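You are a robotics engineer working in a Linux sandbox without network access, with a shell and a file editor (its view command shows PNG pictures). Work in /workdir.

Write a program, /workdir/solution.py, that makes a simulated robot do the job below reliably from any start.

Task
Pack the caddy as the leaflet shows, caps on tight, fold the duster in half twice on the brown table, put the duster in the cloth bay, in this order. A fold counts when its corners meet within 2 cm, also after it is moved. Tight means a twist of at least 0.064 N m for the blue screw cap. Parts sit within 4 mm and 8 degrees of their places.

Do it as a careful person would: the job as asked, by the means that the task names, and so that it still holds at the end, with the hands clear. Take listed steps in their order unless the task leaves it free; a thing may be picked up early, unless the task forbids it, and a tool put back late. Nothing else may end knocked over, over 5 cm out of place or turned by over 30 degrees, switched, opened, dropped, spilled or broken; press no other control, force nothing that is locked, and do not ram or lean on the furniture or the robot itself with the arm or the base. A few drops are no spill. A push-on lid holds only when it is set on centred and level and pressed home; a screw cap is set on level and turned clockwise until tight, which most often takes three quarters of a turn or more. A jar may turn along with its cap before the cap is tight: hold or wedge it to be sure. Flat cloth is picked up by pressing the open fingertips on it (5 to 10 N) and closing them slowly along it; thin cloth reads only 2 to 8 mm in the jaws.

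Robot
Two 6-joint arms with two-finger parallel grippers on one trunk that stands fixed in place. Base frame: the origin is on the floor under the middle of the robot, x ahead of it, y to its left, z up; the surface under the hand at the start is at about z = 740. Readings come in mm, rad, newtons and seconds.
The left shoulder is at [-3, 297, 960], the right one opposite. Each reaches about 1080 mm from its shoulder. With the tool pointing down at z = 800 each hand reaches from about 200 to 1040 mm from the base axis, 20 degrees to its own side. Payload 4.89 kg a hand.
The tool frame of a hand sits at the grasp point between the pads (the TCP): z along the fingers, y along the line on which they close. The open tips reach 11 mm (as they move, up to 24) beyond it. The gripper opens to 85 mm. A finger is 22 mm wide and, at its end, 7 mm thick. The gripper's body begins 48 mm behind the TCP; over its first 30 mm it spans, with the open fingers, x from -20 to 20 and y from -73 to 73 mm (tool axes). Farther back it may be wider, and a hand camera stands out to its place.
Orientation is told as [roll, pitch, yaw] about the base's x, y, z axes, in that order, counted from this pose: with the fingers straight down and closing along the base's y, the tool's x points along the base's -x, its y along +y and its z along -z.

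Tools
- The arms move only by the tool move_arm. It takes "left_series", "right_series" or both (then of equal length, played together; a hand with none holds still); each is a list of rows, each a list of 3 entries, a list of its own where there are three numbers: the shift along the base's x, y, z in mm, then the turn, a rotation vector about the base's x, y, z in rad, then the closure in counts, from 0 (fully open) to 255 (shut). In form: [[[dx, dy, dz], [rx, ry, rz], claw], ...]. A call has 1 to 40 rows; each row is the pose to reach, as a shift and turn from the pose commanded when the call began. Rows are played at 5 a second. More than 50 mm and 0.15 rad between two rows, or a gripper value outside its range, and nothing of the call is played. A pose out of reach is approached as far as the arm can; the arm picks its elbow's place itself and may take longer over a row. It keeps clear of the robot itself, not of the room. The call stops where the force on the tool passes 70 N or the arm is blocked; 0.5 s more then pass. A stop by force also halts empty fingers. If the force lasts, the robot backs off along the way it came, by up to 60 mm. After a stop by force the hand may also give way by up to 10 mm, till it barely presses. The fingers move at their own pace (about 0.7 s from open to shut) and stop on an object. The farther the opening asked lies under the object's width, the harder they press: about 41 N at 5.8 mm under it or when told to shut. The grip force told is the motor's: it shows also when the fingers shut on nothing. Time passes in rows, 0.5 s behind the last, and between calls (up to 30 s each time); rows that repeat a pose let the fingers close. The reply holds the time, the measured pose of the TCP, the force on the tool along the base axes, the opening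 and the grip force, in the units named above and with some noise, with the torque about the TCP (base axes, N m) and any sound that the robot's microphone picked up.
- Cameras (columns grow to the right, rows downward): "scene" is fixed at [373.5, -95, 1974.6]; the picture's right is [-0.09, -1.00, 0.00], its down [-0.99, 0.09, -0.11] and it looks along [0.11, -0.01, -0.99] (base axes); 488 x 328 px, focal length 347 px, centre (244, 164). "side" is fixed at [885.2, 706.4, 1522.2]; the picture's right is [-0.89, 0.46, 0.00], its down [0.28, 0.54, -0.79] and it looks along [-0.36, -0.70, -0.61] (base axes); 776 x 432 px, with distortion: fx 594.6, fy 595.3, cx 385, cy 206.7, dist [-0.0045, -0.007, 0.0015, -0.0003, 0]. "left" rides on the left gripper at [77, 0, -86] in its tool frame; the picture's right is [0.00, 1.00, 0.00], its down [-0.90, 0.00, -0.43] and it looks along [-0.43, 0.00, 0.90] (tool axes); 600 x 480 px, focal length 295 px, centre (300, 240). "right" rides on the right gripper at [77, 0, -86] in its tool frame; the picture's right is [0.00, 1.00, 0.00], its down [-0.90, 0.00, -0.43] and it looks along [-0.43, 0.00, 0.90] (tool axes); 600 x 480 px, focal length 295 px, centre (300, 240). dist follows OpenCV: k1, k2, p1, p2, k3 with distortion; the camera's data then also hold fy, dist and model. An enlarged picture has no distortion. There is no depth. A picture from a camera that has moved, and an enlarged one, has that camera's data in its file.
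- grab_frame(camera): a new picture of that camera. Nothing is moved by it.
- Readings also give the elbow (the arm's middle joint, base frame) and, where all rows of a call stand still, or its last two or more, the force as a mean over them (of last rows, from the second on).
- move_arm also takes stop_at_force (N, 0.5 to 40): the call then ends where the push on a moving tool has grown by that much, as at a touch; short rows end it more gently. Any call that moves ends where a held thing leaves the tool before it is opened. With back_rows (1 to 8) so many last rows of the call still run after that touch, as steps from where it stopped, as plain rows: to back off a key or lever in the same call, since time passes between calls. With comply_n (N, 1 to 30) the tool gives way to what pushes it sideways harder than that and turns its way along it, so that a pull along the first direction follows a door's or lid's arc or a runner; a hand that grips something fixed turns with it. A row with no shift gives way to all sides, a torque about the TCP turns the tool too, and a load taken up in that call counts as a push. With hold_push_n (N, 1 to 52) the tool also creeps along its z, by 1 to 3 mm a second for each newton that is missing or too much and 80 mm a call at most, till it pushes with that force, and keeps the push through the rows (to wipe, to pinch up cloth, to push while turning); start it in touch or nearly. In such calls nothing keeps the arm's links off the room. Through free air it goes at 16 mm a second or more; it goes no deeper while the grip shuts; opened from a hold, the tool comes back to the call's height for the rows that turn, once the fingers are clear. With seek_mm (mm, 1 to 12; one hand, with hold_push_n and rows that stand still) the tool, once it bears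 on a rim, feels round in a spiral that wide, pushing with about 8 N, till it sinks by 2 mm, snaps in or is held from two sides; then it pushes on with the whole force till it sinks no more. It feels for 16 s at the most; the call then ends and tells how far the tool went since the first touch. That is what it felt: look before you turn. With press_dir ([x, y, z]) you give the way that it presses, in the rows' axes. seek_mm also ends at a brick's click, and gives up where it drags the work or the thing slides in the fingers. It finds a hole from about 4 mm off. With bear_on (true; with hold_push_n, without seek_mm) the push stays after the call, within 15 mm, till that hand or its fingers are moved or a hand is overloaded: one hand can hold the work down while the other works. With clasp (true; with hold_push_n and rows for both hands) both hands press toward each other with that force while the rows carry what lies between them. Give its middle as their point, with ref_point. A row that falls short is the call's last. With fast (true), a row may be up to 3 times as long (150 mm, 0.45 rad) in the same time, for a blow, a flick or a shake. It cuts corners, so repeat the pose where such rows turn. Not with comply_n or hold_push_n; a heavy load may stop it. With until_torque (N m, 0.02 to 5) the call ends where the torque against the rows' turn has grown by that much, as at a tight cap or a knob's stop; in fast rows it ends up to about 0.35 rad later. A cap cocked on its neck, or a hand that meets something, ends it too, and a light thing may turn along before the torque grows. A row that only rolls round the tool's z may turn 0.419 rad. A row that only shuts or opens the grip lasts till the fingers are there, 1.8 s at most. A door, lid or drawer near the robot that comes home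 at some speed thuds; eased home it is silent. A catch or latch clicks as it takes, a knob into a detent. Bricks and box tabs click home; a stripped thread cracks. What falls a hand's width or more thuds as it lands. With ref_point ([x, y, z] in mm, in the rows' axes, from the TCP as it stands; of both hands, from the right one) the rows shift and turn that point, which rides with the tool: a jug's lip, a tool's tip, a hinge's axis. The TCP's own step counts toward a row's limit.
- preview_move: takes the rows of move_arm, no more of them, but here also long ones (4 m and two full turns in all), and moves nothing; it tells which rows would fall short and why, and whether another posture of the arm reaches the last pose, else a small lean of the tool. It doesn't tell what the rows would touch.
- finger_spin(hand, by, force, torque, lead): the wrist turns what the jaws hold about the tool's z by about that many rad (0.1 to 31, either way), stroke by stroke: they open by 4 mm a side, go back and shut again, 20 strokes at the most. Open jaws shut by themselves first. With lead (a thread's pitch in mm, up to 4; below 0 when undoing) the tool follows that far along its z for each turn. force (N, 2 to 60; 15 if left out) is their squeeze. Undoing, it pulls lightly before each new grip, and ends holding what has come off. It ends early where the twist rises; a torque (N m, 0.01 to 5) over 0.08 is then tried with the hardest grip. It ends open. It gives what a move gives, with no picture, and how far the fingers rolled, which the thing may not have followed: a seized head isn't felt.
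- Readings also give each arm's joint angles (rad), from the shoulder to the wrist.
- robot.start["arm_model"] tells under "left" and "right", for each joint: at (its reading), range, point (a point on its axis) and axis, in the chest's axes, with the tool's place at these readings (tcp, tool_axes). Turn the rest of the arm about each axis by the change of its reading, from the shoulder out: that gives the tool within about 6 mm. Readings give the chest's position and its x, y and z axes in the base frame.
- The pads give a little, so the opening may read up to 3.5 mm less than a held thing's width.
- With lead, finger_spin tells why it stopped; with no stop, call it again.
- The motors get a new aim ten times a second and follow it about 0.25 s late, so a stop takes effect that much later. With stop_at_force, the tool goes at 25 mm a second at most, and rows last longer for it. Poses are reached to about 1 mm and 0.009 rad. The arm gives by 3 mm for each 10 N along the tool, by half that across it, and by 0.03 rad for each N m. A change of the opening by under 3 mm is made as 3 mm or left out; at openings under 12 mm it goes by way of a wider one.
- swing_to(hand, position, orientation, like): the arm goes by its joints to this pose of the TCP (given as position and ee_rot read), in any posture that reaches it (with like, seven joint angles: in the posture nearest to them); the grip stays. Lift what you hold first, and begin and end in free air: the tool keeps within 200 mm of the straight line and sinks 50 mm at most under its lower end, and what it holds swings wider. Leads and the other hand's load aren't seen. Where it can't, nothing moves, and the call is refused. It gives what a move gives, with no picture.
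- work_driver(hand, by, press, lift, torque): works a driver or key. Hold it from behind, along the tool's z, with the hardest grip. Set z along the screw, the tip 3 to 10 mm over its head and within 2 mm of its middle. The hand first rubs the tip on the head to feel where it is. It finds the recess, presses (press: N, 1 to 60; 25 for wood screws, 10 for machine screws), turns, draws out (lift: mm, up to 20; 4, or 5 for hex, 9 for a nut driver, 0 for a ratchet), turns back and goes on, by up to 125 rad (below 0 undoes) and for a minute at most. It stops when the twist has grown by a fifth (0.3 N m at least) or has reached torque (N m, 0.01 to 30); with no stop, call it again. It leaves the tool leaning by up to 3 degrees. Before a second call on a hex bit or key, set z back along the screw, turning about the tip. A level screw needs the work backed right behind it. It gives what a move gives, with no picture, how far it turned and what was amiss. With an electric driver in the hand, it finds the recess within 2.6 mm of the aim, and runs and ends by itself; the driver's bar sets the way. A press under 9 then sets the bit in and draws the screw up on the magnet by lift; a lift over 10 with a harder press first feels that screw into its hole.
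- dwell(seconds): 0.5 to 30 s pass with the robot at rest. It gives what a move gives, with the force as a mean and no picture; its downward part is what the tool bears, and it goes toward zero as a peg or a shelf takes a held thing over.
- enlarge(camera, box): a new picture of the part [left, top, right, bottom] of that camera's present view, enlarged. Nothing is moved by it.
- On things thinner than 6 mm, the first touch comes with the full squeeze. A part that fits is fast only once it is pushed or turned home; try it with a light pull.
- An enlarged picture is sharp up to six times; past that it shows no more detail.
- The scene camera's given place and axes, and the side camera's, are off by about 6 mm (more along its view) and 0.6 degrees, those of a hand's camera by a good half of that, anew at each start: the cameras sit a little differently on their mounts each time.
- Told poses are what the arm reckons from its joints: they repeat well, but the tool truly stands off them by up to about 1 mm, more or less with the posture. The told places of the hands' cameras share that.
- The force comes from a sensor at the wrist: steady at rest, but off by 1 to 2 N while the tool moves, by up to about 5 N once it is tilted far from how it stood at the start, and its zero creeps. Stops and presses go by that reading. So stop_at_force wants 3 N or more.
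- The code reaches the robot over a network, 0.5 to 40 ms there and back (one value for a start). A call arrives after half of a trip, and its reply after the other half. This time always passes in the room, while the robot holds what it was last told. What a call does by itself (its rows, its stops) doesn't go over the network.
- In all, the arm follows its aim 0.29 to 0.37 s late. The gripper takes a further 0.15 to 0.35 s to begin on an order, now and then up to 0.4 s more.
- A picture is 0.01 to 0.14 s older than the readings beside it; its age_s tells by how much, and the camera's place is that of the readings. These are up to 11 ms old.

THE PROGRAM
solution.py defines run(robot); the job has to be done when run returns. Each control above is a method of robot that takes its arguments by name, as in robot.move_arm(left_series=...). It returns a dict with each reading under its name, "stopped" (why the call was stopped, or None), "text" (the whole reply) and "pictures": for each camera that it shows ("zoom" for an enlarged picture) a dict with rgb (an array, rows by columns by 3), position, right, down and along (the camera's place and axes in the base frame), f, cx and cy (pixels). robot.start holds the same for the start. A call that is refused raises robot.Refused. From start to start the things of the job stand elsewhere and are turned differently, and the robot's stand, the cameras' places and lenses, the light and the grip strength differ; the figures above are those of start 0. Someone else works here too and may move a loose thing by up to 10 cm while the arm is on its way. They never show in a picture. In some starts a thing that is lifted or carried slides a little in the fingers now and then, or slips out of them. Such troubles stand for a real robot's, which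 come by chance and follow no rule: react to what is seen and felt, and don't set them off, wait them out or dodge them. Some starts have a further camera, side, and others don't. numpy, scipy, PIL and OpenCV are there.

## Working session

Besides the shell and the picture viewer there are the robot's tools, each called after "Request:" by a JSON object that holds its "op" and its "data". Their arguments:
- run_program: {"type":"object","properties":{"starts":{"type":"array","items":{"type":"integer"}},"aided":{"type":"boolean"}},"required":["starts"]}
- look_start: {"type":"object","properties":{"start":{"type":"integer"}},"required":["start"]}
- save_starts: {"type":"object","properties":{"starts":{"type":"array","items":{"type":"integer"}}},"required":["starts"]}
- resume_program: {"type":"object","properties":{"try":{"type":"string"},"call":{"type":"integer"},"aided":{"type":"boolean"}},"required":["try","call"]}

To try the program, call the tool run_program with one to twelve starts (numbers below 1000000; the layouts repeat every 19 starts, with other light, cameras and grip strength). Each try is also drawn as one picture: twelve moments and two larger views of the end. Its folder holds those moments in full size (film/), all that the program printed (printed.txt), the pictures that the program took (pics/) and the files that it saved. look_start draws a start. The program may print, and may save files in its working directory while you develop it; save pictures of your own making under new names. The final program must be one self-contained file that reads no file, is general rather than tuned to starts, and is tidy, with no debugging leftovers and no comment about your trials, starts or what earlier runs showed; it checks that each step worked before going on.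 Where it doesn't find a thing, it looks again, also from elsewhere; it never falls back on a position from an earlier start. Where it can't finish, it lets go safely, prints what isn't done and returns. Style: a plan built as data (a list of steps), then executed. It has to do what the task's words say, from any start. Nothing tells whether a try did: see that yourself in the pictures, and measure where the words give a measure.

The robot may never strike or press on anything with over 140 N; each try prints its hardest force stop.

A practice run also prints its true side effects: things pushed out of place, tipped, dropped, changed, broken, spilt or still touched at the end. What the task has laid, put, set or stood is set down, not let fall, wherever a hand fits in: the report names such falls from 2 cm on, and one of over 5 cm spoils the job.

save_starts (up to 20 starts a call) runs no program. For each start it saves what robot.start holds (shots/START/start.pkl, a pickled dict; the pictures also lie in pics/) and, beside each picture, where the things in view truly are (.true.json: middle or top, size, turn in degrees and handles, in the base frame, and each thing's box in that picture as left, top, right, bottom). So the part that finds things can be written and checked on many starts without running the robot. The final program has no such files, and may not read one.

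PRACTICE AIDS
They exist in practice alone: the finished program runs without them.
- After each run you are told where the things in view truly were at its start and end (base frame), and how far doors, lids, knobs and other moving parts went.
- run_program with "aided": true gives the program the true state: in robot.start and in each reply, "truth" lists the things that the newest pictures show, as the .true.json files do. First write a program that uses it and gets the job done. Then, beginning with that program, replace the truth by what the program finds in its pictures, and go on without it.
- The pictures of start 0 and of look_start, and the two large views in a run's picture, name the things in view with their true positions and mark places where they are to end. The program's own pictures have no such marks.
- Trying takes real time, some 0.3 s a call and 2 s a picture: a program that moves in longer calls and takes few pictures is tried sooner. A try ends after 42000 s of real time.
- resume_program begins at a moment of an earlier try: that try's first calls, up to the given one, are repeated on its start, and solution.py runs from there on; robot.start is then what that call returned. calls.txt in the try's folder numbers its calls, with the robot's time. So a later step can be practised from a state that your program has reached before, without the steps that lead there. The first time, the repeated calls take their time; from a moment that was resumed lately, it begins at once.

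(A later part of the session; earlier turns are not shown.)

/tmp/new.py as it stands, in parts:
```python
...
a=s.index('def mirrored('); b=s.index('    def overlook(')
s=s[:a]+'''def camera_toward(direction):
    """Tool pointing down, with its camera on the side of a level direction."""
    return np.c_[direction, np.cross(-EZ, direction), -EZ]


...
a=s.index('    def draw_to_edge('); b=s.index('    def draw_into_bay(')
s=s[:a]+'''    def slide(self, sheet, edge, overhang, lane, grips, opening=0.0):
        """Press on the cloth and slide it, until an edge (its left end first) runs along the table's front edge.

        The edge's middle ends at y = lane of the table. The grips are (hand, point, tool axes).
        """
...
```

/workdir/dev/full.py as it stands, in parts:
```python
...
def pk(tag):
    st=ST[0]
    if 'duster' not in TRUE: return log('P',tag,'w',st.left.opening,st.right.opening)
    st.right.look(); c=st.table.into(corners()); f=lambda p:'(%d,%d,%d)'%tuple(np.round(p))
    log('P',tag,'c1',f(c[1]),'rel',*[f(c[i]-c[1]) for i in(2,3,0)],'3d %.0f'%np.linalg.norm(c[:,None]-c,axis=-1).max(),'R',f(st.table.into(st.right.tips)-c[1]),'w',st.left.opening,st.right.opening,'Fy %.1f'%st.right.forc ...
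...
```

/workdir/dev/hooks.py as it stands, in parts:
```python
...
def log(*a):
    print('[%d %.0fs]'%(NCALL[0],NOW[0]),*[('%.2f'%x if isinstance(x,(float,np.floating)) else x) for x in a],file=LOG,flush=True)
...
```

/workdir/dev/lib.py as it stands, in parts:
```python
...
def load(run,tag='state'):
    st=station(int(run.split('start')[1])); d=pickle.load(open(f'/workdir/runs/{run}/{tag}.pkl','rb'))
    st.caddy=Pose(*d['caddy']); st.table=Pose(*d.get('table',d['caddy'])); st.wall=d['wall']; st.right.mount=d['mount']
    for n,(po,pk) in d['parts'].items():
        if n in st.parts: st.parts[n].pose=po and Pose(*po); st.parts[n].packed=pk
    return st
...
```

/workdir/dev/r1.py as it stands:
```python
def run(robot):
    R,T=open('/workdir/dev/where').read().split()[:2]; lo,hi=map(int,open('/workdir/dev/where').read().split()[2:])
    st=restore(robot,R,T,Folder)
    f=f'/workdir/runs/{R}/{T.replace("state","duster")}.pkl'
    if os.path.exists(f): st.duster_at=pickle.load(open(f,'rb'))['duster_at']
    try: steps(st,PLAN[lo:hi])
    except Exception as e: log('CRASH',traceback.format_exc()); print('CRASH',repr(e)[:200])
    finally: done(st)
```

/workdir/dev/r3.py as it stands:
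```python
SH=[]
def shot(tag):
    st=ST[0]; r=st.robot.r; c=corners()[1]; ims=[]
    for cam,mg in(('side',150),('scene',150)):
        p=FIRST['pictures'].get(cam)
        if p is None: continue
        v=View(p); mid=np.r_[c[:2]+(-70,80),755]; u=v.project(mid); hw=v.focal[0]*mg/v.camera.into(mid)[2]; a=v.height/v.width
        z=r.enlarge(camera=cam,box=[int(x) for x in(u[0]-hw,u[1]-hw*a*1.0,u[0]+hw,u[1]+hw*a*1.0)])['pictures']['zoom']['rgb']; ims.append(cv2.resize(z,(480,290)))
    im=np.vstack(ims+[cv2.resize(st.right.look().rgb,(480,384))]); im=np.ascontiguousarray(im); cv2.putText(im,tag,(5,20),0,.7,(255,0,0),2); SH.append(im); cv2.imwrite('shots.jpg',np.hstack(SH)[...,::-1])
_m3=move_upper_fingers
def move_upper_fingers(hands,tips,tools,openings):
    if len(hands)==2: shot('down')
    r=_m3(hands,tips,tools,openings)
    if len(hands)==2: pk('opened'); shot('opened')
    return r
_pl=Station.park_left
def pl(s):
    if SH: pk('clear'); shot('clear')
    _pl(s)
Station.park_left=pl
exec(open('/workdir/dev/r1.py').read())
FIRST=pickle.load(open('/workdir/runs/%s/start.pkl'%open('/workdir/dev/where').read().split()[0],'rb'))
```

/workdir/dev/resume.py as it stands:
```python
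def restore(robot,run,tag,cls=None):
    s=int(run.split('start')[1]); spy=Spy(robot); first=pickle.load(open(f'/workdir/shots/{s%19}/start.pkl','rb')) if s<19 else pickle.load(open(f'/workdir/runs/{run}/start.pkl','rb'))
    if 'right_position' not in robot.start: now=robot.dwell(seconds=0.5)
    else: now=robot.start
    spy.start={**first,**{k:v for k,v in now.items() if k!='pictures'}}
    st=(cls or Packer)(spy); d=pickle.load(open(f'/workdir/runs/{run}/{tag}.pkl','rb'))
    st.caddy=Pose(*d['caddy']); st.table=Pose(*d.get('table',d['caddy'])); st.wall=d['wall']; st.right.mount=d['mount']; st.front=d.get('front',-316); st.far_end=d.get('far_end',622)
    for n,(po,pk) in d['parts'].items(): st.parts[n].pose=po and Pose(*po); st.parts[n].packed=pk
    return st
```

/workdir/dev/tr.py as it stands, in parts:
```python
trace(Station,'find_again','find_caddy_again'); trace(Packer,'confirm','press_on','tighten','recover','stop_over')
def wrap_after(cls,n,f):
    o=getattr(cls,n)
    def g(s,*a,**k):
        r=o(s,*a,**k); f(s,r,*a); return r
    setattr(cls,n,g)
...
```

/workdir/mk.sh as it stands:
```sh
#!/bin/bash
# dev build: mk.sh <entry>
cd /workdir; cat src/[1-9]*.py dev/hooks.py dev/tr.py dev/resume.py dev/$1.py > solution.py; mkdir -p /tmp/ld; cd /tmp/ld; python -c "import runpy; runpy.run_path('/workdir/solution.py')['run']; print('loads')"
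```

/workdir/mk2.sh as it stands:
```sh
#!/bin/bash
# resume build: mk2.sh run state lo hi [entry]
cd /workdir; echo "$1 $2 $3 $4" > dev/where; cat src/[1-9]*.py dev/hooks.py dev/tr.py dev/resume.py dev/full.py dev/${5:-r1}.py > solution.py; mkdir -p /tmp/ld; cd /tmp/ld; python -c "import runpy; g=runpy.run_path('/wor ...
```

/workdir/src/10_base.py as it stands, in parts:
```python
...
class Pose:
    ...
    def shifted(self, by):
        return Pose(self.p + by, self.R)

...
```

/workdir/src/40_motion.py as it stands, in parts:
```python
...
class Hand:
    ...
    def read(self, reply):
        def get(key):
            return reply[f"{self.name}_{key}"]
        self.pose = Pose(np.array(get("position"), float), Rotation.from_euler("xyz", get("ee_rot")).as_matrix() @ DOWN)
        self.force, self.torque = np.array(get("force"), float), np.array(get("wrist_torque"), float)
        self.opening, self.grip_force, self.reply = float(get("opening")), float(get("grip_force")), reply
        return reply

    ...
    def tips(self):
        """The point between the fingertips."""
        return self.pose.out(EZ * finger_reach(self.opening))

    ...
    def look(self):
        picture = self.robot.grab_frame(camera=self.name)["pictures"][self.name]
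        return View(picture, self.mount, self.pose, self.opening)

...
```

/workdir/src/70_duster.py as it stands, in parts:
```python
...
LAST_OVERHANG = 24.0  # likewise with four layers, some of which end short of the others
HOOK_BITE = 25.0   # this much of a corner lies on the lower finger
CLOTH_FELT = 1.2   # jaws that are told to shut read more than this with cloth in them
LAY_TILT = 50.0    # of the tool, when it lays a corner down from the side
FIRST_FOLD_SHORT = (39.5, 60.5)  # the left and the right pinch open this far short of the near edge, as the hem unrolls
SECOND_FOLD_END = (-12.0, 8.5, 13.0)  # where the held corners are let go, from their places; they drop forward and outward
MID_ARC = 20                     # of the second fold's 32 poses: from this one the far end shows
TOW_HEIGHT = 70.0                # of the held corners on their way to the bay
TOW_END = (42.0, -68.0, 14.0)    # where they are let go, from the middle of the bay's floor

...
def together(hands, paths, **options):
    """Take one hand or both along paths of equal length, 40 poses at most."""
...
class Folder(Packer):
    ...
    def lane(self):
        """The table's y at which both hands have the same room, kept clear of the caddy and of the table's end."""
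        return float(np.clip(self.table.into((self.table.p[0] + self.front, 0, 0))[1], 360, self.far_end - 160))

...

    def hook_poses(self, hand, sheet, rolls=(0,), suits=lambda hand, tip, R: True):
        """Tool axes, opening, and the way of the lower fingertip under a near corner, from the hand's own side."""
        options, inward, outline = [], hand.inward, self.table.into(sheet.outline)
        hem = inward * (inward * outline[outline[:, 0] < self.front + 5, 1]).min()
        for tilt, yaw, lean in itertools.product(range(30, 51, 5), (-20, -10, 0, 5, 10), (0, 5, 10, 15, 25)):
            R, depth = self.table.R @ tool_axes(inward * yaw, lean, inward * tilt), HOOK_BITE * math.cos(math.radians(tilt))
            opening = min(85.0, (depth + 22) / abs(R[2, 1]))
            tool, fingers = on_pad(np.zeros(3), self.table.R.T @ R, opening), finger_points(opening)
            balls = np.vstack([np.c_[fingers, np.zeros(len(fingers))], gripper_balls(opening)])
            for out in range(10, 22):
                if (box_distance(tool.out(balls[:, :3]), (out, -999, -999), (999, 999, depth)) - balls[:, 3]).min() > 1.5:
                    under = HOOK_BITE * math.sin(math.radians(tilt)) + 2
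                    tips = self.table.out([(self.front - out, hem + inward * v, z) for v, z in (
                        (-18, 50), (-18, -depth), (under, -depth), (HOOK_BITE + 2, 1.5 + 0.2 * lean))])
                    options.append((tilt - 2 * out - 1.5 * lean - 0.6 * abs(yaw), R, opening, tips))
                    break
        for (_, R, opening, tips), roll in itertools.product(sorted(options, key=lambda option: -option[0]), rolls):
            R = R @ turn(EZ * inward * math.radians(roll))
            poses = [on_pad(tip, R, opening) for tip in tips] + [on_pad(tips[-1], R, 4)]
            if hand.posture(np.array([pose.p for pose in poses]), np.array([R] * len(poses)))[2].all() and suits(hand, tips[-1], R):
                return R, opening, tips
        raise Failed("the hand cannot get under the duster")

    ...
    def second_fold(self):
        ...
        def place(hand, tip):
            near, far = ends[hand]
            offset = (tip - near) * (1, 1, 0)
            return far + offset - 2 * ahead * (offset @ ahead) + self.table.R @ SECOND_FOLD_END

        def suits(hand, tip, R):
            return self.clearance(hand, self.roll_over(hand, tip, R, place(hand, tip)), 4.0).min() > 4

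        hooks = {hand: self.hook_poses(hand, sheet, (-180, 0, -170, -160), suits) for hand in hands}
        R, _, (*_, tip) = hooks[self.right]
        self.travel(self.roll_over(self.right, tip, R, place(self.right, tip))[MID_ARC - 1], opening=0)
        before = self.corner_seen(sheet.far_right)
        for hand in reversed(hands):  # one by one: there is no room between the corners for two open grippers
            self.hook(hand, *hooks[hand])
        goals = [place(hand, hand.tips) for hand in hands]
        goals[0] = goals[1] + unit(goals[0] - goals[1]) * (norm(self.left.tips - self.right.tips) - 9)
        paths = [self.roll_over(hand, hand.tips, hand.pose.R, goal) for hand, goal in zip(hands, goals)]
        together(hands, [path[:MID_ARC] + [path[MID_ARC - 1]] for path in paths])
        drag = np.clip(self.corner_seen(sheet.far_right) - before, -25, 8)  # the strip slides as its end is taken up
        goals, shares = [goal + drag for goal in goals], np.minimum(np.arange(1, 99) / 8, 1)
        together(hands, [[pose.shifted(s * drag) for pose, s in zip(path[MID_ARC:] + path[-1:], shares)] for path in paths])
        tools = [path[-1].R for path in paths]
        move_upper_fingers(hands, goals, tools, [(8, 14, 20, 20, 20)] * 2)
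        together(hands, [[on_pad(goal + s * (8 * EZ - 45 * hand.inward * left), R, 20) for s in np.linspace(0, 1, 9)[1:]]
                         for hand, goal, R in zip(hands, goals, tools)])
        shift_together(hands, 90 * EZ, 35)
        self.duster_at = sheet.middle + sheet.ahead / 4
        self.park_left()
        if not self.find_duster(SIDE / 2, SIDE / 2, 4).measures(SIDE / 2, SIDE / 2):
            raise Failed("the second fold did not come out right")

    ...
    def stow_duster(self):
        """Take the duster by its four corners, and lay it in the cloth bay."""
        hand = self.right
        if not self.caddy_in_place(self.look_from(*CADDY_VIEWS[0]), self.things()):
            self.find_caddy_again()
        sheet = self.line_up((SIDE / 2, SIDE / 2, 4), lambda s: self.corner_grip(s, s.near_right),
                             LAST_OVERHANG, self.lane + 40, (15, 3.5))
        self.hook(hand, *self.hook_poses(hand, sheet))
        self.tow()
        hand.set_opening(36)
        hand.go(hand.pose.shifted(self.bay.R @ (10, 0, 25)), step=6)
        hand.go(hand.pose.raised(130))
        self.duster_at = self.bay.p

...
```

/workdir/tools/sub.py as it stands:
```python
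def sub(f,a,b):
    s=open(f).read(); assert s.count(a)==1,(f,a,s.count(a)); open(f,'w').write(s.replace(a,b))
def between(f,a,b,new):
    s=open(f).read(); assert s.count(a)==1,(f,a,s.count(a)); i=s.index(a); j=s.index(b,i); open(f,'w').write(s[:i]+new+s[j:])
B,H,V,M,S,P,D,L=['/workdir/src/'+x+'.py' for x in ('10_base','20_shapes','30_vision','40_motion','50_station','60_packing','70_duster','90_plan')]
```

View /workdir/runs/067_start107/shots.jpg

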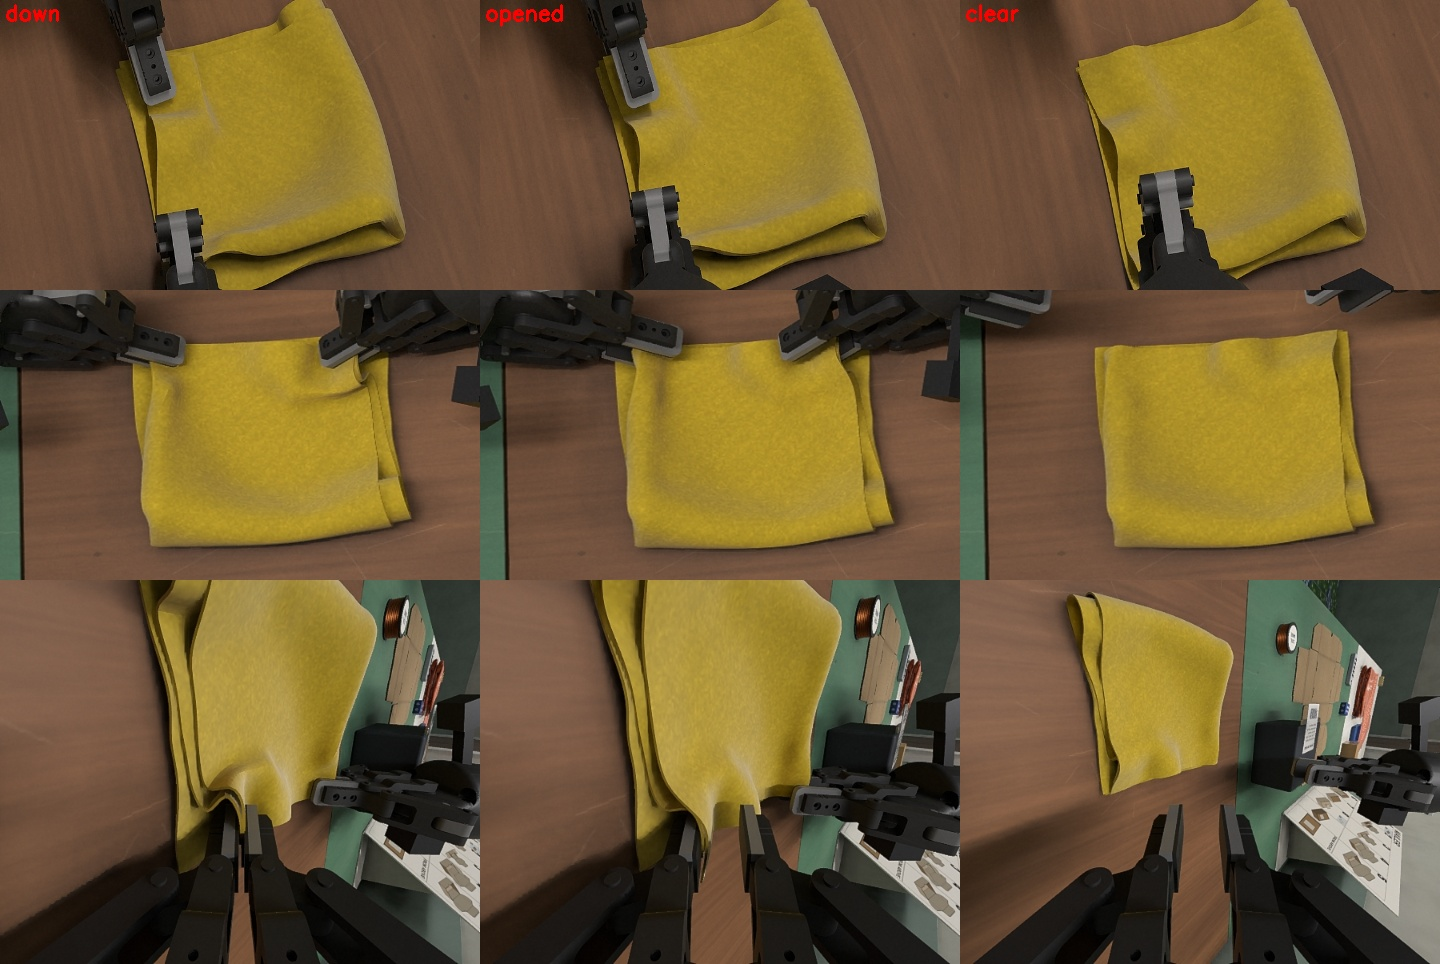

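```bash
cd /workdir; python - <<'E'
exec(open('/workdir/tools/sub.py').read())
sub(D,'''SECOND_FOLD_END = (-12.0, 8.5, 13.0)  # where the held corners are let go, from their places; they drop forward and outward
''','''SECOND_FOLD_END = (-20.0, 8.5, 13.0)  # where the held corners come down, from their places; let go, they drop outward
SMOOTHING = (20.0, 20.0)         # the left and the right one are then drawn on by this much, which takes out the slack
''')
sub(D,'''        tools = [path[-1].R for path in paths]
''','''        tools, goals = [path[-1].R for path in paths], [goal + on * ahead for goal, on in zip(goals, SMOOTHING)]
        together(hands, [[path[-1].shifted(drag + s * on * ahead) for s in (0.2, 0.4, 0.6, 0.8, 1, 1)]
                         for path, on in zip(paths, SMOOTHING)])
''')
sub(D,"360, self.far_end - 160))","360, self.far_end - 190))")
s=open('/workdir/dev/r3.py').read()
s=s.replace("    if len(hands)==2: shot('down')\n","    if len(hands)==2: shot('down')\n").replace("pk('opened'); shot('opened')","pk('opened')").replace("(('side',150),('scene',150))","(('scene',150),)")
s+="globals().update(eval(open('/workdir/dev/variant').read()).get('all',{}))\n"
open('/workdir/dev/r3.py','w').write(s)
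E
python - <<'E'
import json,glob
for f in glob.glob('/workdir/shots/12/pics/*.true.json'):
    d=json.load(open(f))
    for t in (d if isinstance(d,list) else d.get('things',d)):
        if t['name'] in('label feeder','label','wire reel','brown table'): print({k:v for k,v in t.items() if k not in('box',)})
E
./mk2.sh 064_start107 state_308 15 16 r3
```

```text
{'name': 'brown table', 'top': [794.0, -320.0, 740.0], 'size': [870.0, 690.0], 'yaw': -90.0}
{'name': 'label', 'centre': [702.0, 225.0, 815.0], 'size': [60.0, 80.0, 0.0], 'yaw': -90.0, 'tilt': 0, 'foot_top_z': [815.0, 816.0]}
{'name': 'wire reel', 'centre': [554.0, 245.0, 750.0], 'size': [48.0, 48.0, 20.0], 'yaw': -90.0, 'tilt': 0, 'foot_top_z': [740.0, 760.0]}
{'name': 'label feeder', 'centre': [745.0, 225.0, 777.0], 'size': [120.0, 118.0, 75.0], 'yaw': -90.0, 'tilt': 0, 'foot_top_z': [740.0, 815.0]}
{'name': 'brown table', 'top': [794.0, -320.0, 740.0], 'size': [870.0, 690.0], 'yaw': -90.0}
{'name': 'label', 'centre': [702.0, 225.0, 815.0], 'size': [60.0, 80.0, 0.0], 'yaw': -90.0, 'tilt': 0, 'foot_top_z': [815.0, 816.0]}
{'name': 'wire reel', 'centre': [554.0, 245.0, 750.0], 'size': [48.0, 48.0, 20.0], 'yaw': -90.0, 'tilt': 0, 'foot_top_z': [740.0, 760.0]}
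{'name': 'label feeder', 'centre': [745.0, 225.0, 777.0], 'size': [120.0, 118.0, 75.0], 'yaw': -90.0, 'tilt': 0, 'foot_top_z': [740.0, 815.0]}
{'name': 'brown table', 'top': [794.0, -320.0, 740.0], 'size': [870.0, 690.0], 'yaw': -90.0}
{'name': 'label', 'centre': [702.0, 225.0, 815.0], 'size': [60.0, 80.0, 0.0], 'yaw': -90.0, 'tilt': 0, 'foot_top_z': [815.0, 816.0]}
{'name': 'wire reel', 'centre': [554.0, 245.0, 750.0], 'size': [48.0, 48.0, 20.0], 'yaw': -90.0, 'tilt': 0, 'foot_top_z': [740.0, 760.0]}
{'name': 'label feeder', 'centre': [745.0, 225.0, 777.0], 'size': [120.0, 118.0, 75.0], 'yaw': -90.0, 'tilt': 0, 'foot_top_z': [740.0, 815.0]}
{'name': 'brown table', 'top': [794.0, -320.0, 740.0], 'size': [870.0, 690.0], 'yaw': -90.0}
{'name': 'label', 'centre': [702.0, 225.0, 815.0], 'size': [60.0, 80.0, 0.0], 'yaw': -90.0, 'tilt': 0, 'foot_top_z': [815.0, 816.0]}
{'name': 'wire reel', 'centre': [554.0, 245.0, 750.0], 'size': [48.0, 48.0, 20.0], 'yaw': -90.0, 'tilt': 0, 'foot_top_z': [740.0, 760.0]}
{'name': 'label feeder', 'centre': [745.0, 225.0, 777.0], 'size': [120.0, 118.0, 75.0], 'yaw': -90.0, 'tilt': 0, 'foot_top_z': [740.0, 815.0]}
loads ['fold the duster in half again']
```

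Request:
{"op": "resume_program", "data": {"try": "064_start107", "call": 308, "aided": true}}

```text
start 107: the program ran to its end; ended at 831 s after 50 calls; force stops 0; side effects: none; picture: runs/068_start107/film.png
truly, at the start (base frame, mm): dropper bottle middle [580.0, -298.0, 785.0], turned -116.0 degrees; red spray can middle [547.0, -406.0, 793.0], turned -128.0 degrees; dust blower middle [590.0, -515.0, 796.0], turned -100.0 degrees; polish jar middle [600.0, -629.0, 764.0], turned 131.0 degrees; swab tube middle [560.0, -739.0, 778.0], turned 141.0 degrees; soft dusting brush middle [481.0, -615.0, 759.0], turned 6.0 degrees; stiff flux brush middle [517.0, -612.0, 759.0], turned 6.0 degrees; blue screw cap middle [519.0, -305.0, 750.0], turned -83.0 degrees; red snap cap middle [492.0, -727.0, 755.0], turned -5.0 degrees; green push cap middle [498.0, -472.0, 748.0], turned -100.0 degrees; duster middle [683.0, -79.0, 741.0], its own corners [[513.0, 85.0, 742.0], [521.0, -238.0, 741.0], [844.0, -237.0, 741.0], [837.0, 86.0, 741.0]], 100% lying open; brown table top [794.0, -320.0, 740.0], turned -90.0 degrees; cloth bay top [759.0, -433.0, 746.0], turned -90.0 degrees; label middle [702.0, 225.0, 815.0], turned -90.0 degrees; wire reel middle [554.0, 245.0, 750.0], turned -90.0 degrees; label feeder middle [745.0, 225.0, 777.0], turned -90.0 degrees
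truly, at the end (base frame, mm): dropper bottle middle [692.0, -578.0, 791.0], turned -138.0 degrees; red spray can middle [692.0, -650.0, 799.0], turned -127.0 degrees; dust blower middle [759.0, -579.0, 802.0], turned -100.0 degrees; polish jar middle [759.0, -650.0, 770.0], turned 120.0 degrees; swab tube middle [828.0, -651.0, 784.0], turned 140.0 degrees; soft dusting brush middle [829.0, -559.0, 816.0], turned -117.0 degrees; stiff flux brush middle [829.0, -603.0, 816.0], turned 10.0 degrees; blue screw cap middle [692.0, -578.0, 831.0], turned -104.0 degrees; red snap cap middle [692.0, -650.0, 844.0], turned -4.0 degrees; green push cap middle [828.0, -651.0, 820.0], turned -104.0 degrees; duster middle [672.0, -55.0, 746.0], its own corners [[745.0, -134.0, 745.0], [745.0, -139.0, 741.0], [742.0, -141.0, 743.0], [740.0, -129.0, 744.0]], 26% lying open; brown table top [794.0, -320.0, 740.0], turned -90.0 degrees; cloth bay top [759.0, -433.0, 746.0], turned -90.0 degrees; label middle [702.0, 225.0, 815.0], turned -90.0 degrees; mailer front wall middle [516.0, 560.0, 741.0], turned to 0.0 degrees (shut 90.0, open 0.0); mailer right front ear middle [517.0, 439.0, 741.0], turned to -0.0 degrees (shut 90.0, open 0.0)
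truly, parts that move: mailer front wall turns from 90 (shut) to 0 (open) degrees: 0 at the start, 0 to 0 on the way, 0 at the end; mailer right front ear turns from 90 (shut) to 0 (open) degrees: -0 at the start, -0 to -0 on the way, -0 at the end; mailer left front ear turns from 90 (shut) to 0 (open) degrees: -0 at the start, -0 to -0 on the way, -0 at the end
```

```bash
cd /workdir; grep "\] P \|CRASH\|## seen\|Error\|FAILED" runs/068_start107/log.txt | cut -c1-170
```

```text
[3 707s] ## seen 326x162 3d 324 c1 [-12, 398, 2] rel [[-5, -1, 12], [-318, -3, 7], [-324, -8, -1]] top 757 open 0.51 w 84.80
[15 751s] ## seen 326x162 3d 323 c1 [-12, 372, 2] rel [[-5, 0, 12], [-318, -7, 7], [-323, -13, -2]] top 757 open 0.51 w 84.80
[38 807s] P down c1 (-14,371,2) rel (-4,-2,8) (-11,16,28) (0,15,31) 3d 34 R (-9,36,11) w 3.20 2.40 Fy -1.2 x -0.99 0.99
[40 809s] P opened c1 (-13,371,2) rel (-3,-1,8) (-12,19,29) (-1,18,32) 3d 37 R (-10,43,19) w 20.40 20.40 Fy -1.6 x -0.99 0.99
[43 813s] P clear c1 (-13,371,2) rel (-3,-2,2) (-5,10,3) (0,5,4) 3d 12 R (-10,-3,117) w 20.40 20.40 Fy -1.2 x -0.99 0.99
[48 831s] ## seen 160x168 3d 12 c1 [-13, 371, 2] rel [[-3, -2, 2], [-5, 10, 3], [0, 5, 4]] top 772 open 0.26 w 85.20
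```

View /workdir/runs/068_start107/shots.jpg

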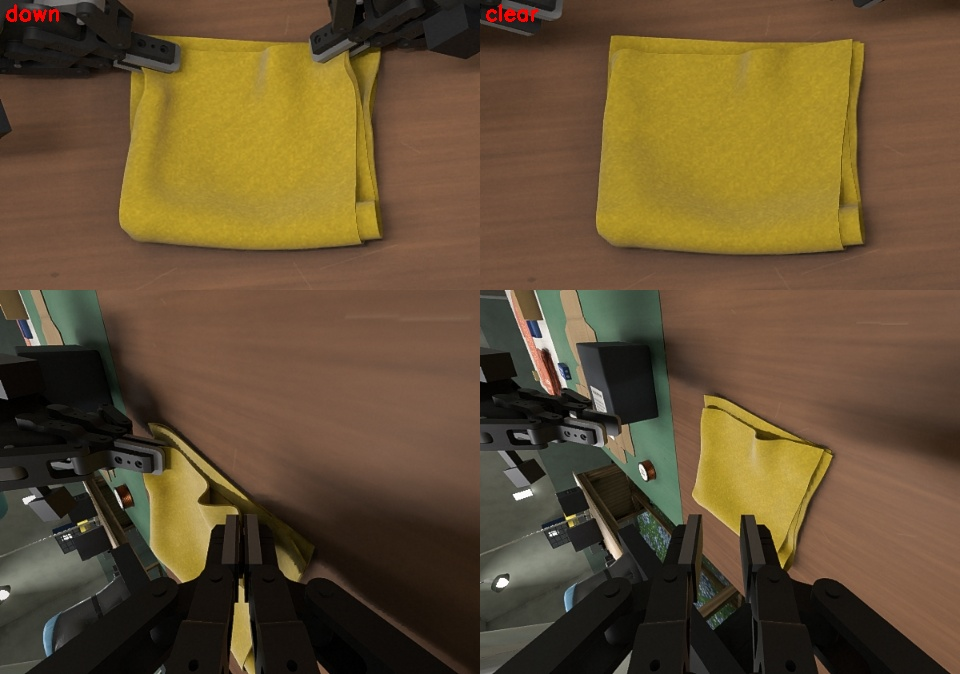

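```bash
cd /workdir; python - <<'E'
exec(open('/workdir/tools/sub.py').read())
sub(D,'''HOOK_BITE = 25.0   # this much of a corner lies on the lower finger
''','''HOOK_BITE = 25.0   # this much of a corner lies on the lower finger
LAST_BITE = 31.0   # likewise with four layers
''')
sub(D,"def hook_poses(self, hand, sheet, rolls=(0,),","def hook_poses(self, hand, sheet, bite, rolls=(0,),")
sub(D,"(HOOK_BITE + 2, 1.5 + 0.2 * lean)","(bite + 2, 1.5 + 0.2 * lean)")
sub(D,"self.hook_poses(hand, sheet, (-180","self.hook_poses(hand, sheet, HOOK_BITE, (-180")
sub(D,"*self.hook_poses(hand, sheet))","*self.hook_poses(hand, sheet, LAST_BITE))")
sub(D,"TOW_END = (42.0,","TOW_END = (36.0,")
sub(D,"(-20.0, 8.5, 13.0)","(-19.0, 7.0, 13.0)")
sub(D,"SMOOTHING = (20.0, 20.0)","SMOOTHING = (22.0, 20.0)")
sub(D,"self.right.tips) - 9)","self.right.tips) - 6)")
E
sed -i "s/trace(Packer,'confirm','press_on','tighten'/trace(Packer,'confirm','press_on','twist_cap','tighten'/" dev/tr.py; cat >> dev/full.py <<'E'
wrap_after(Packer,'twist_cap',lambda s,r,*a: 'blue screw cap' in TRUE and (s.right.look(),log('CAP',a[1],r,'rel',(TRUE['blue screw cap']['yaw']-TRUE['dropper bottle']['yaw'])%360,'bottle',TRUE['dropper bottle']['yaw'],'tips',s.right.tips[2],'grip',s.right.grip_force)))
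E
sed -i "s/'twist_cap',//" dev/tr.py; ./mk.sh full
```

```text
loads
```

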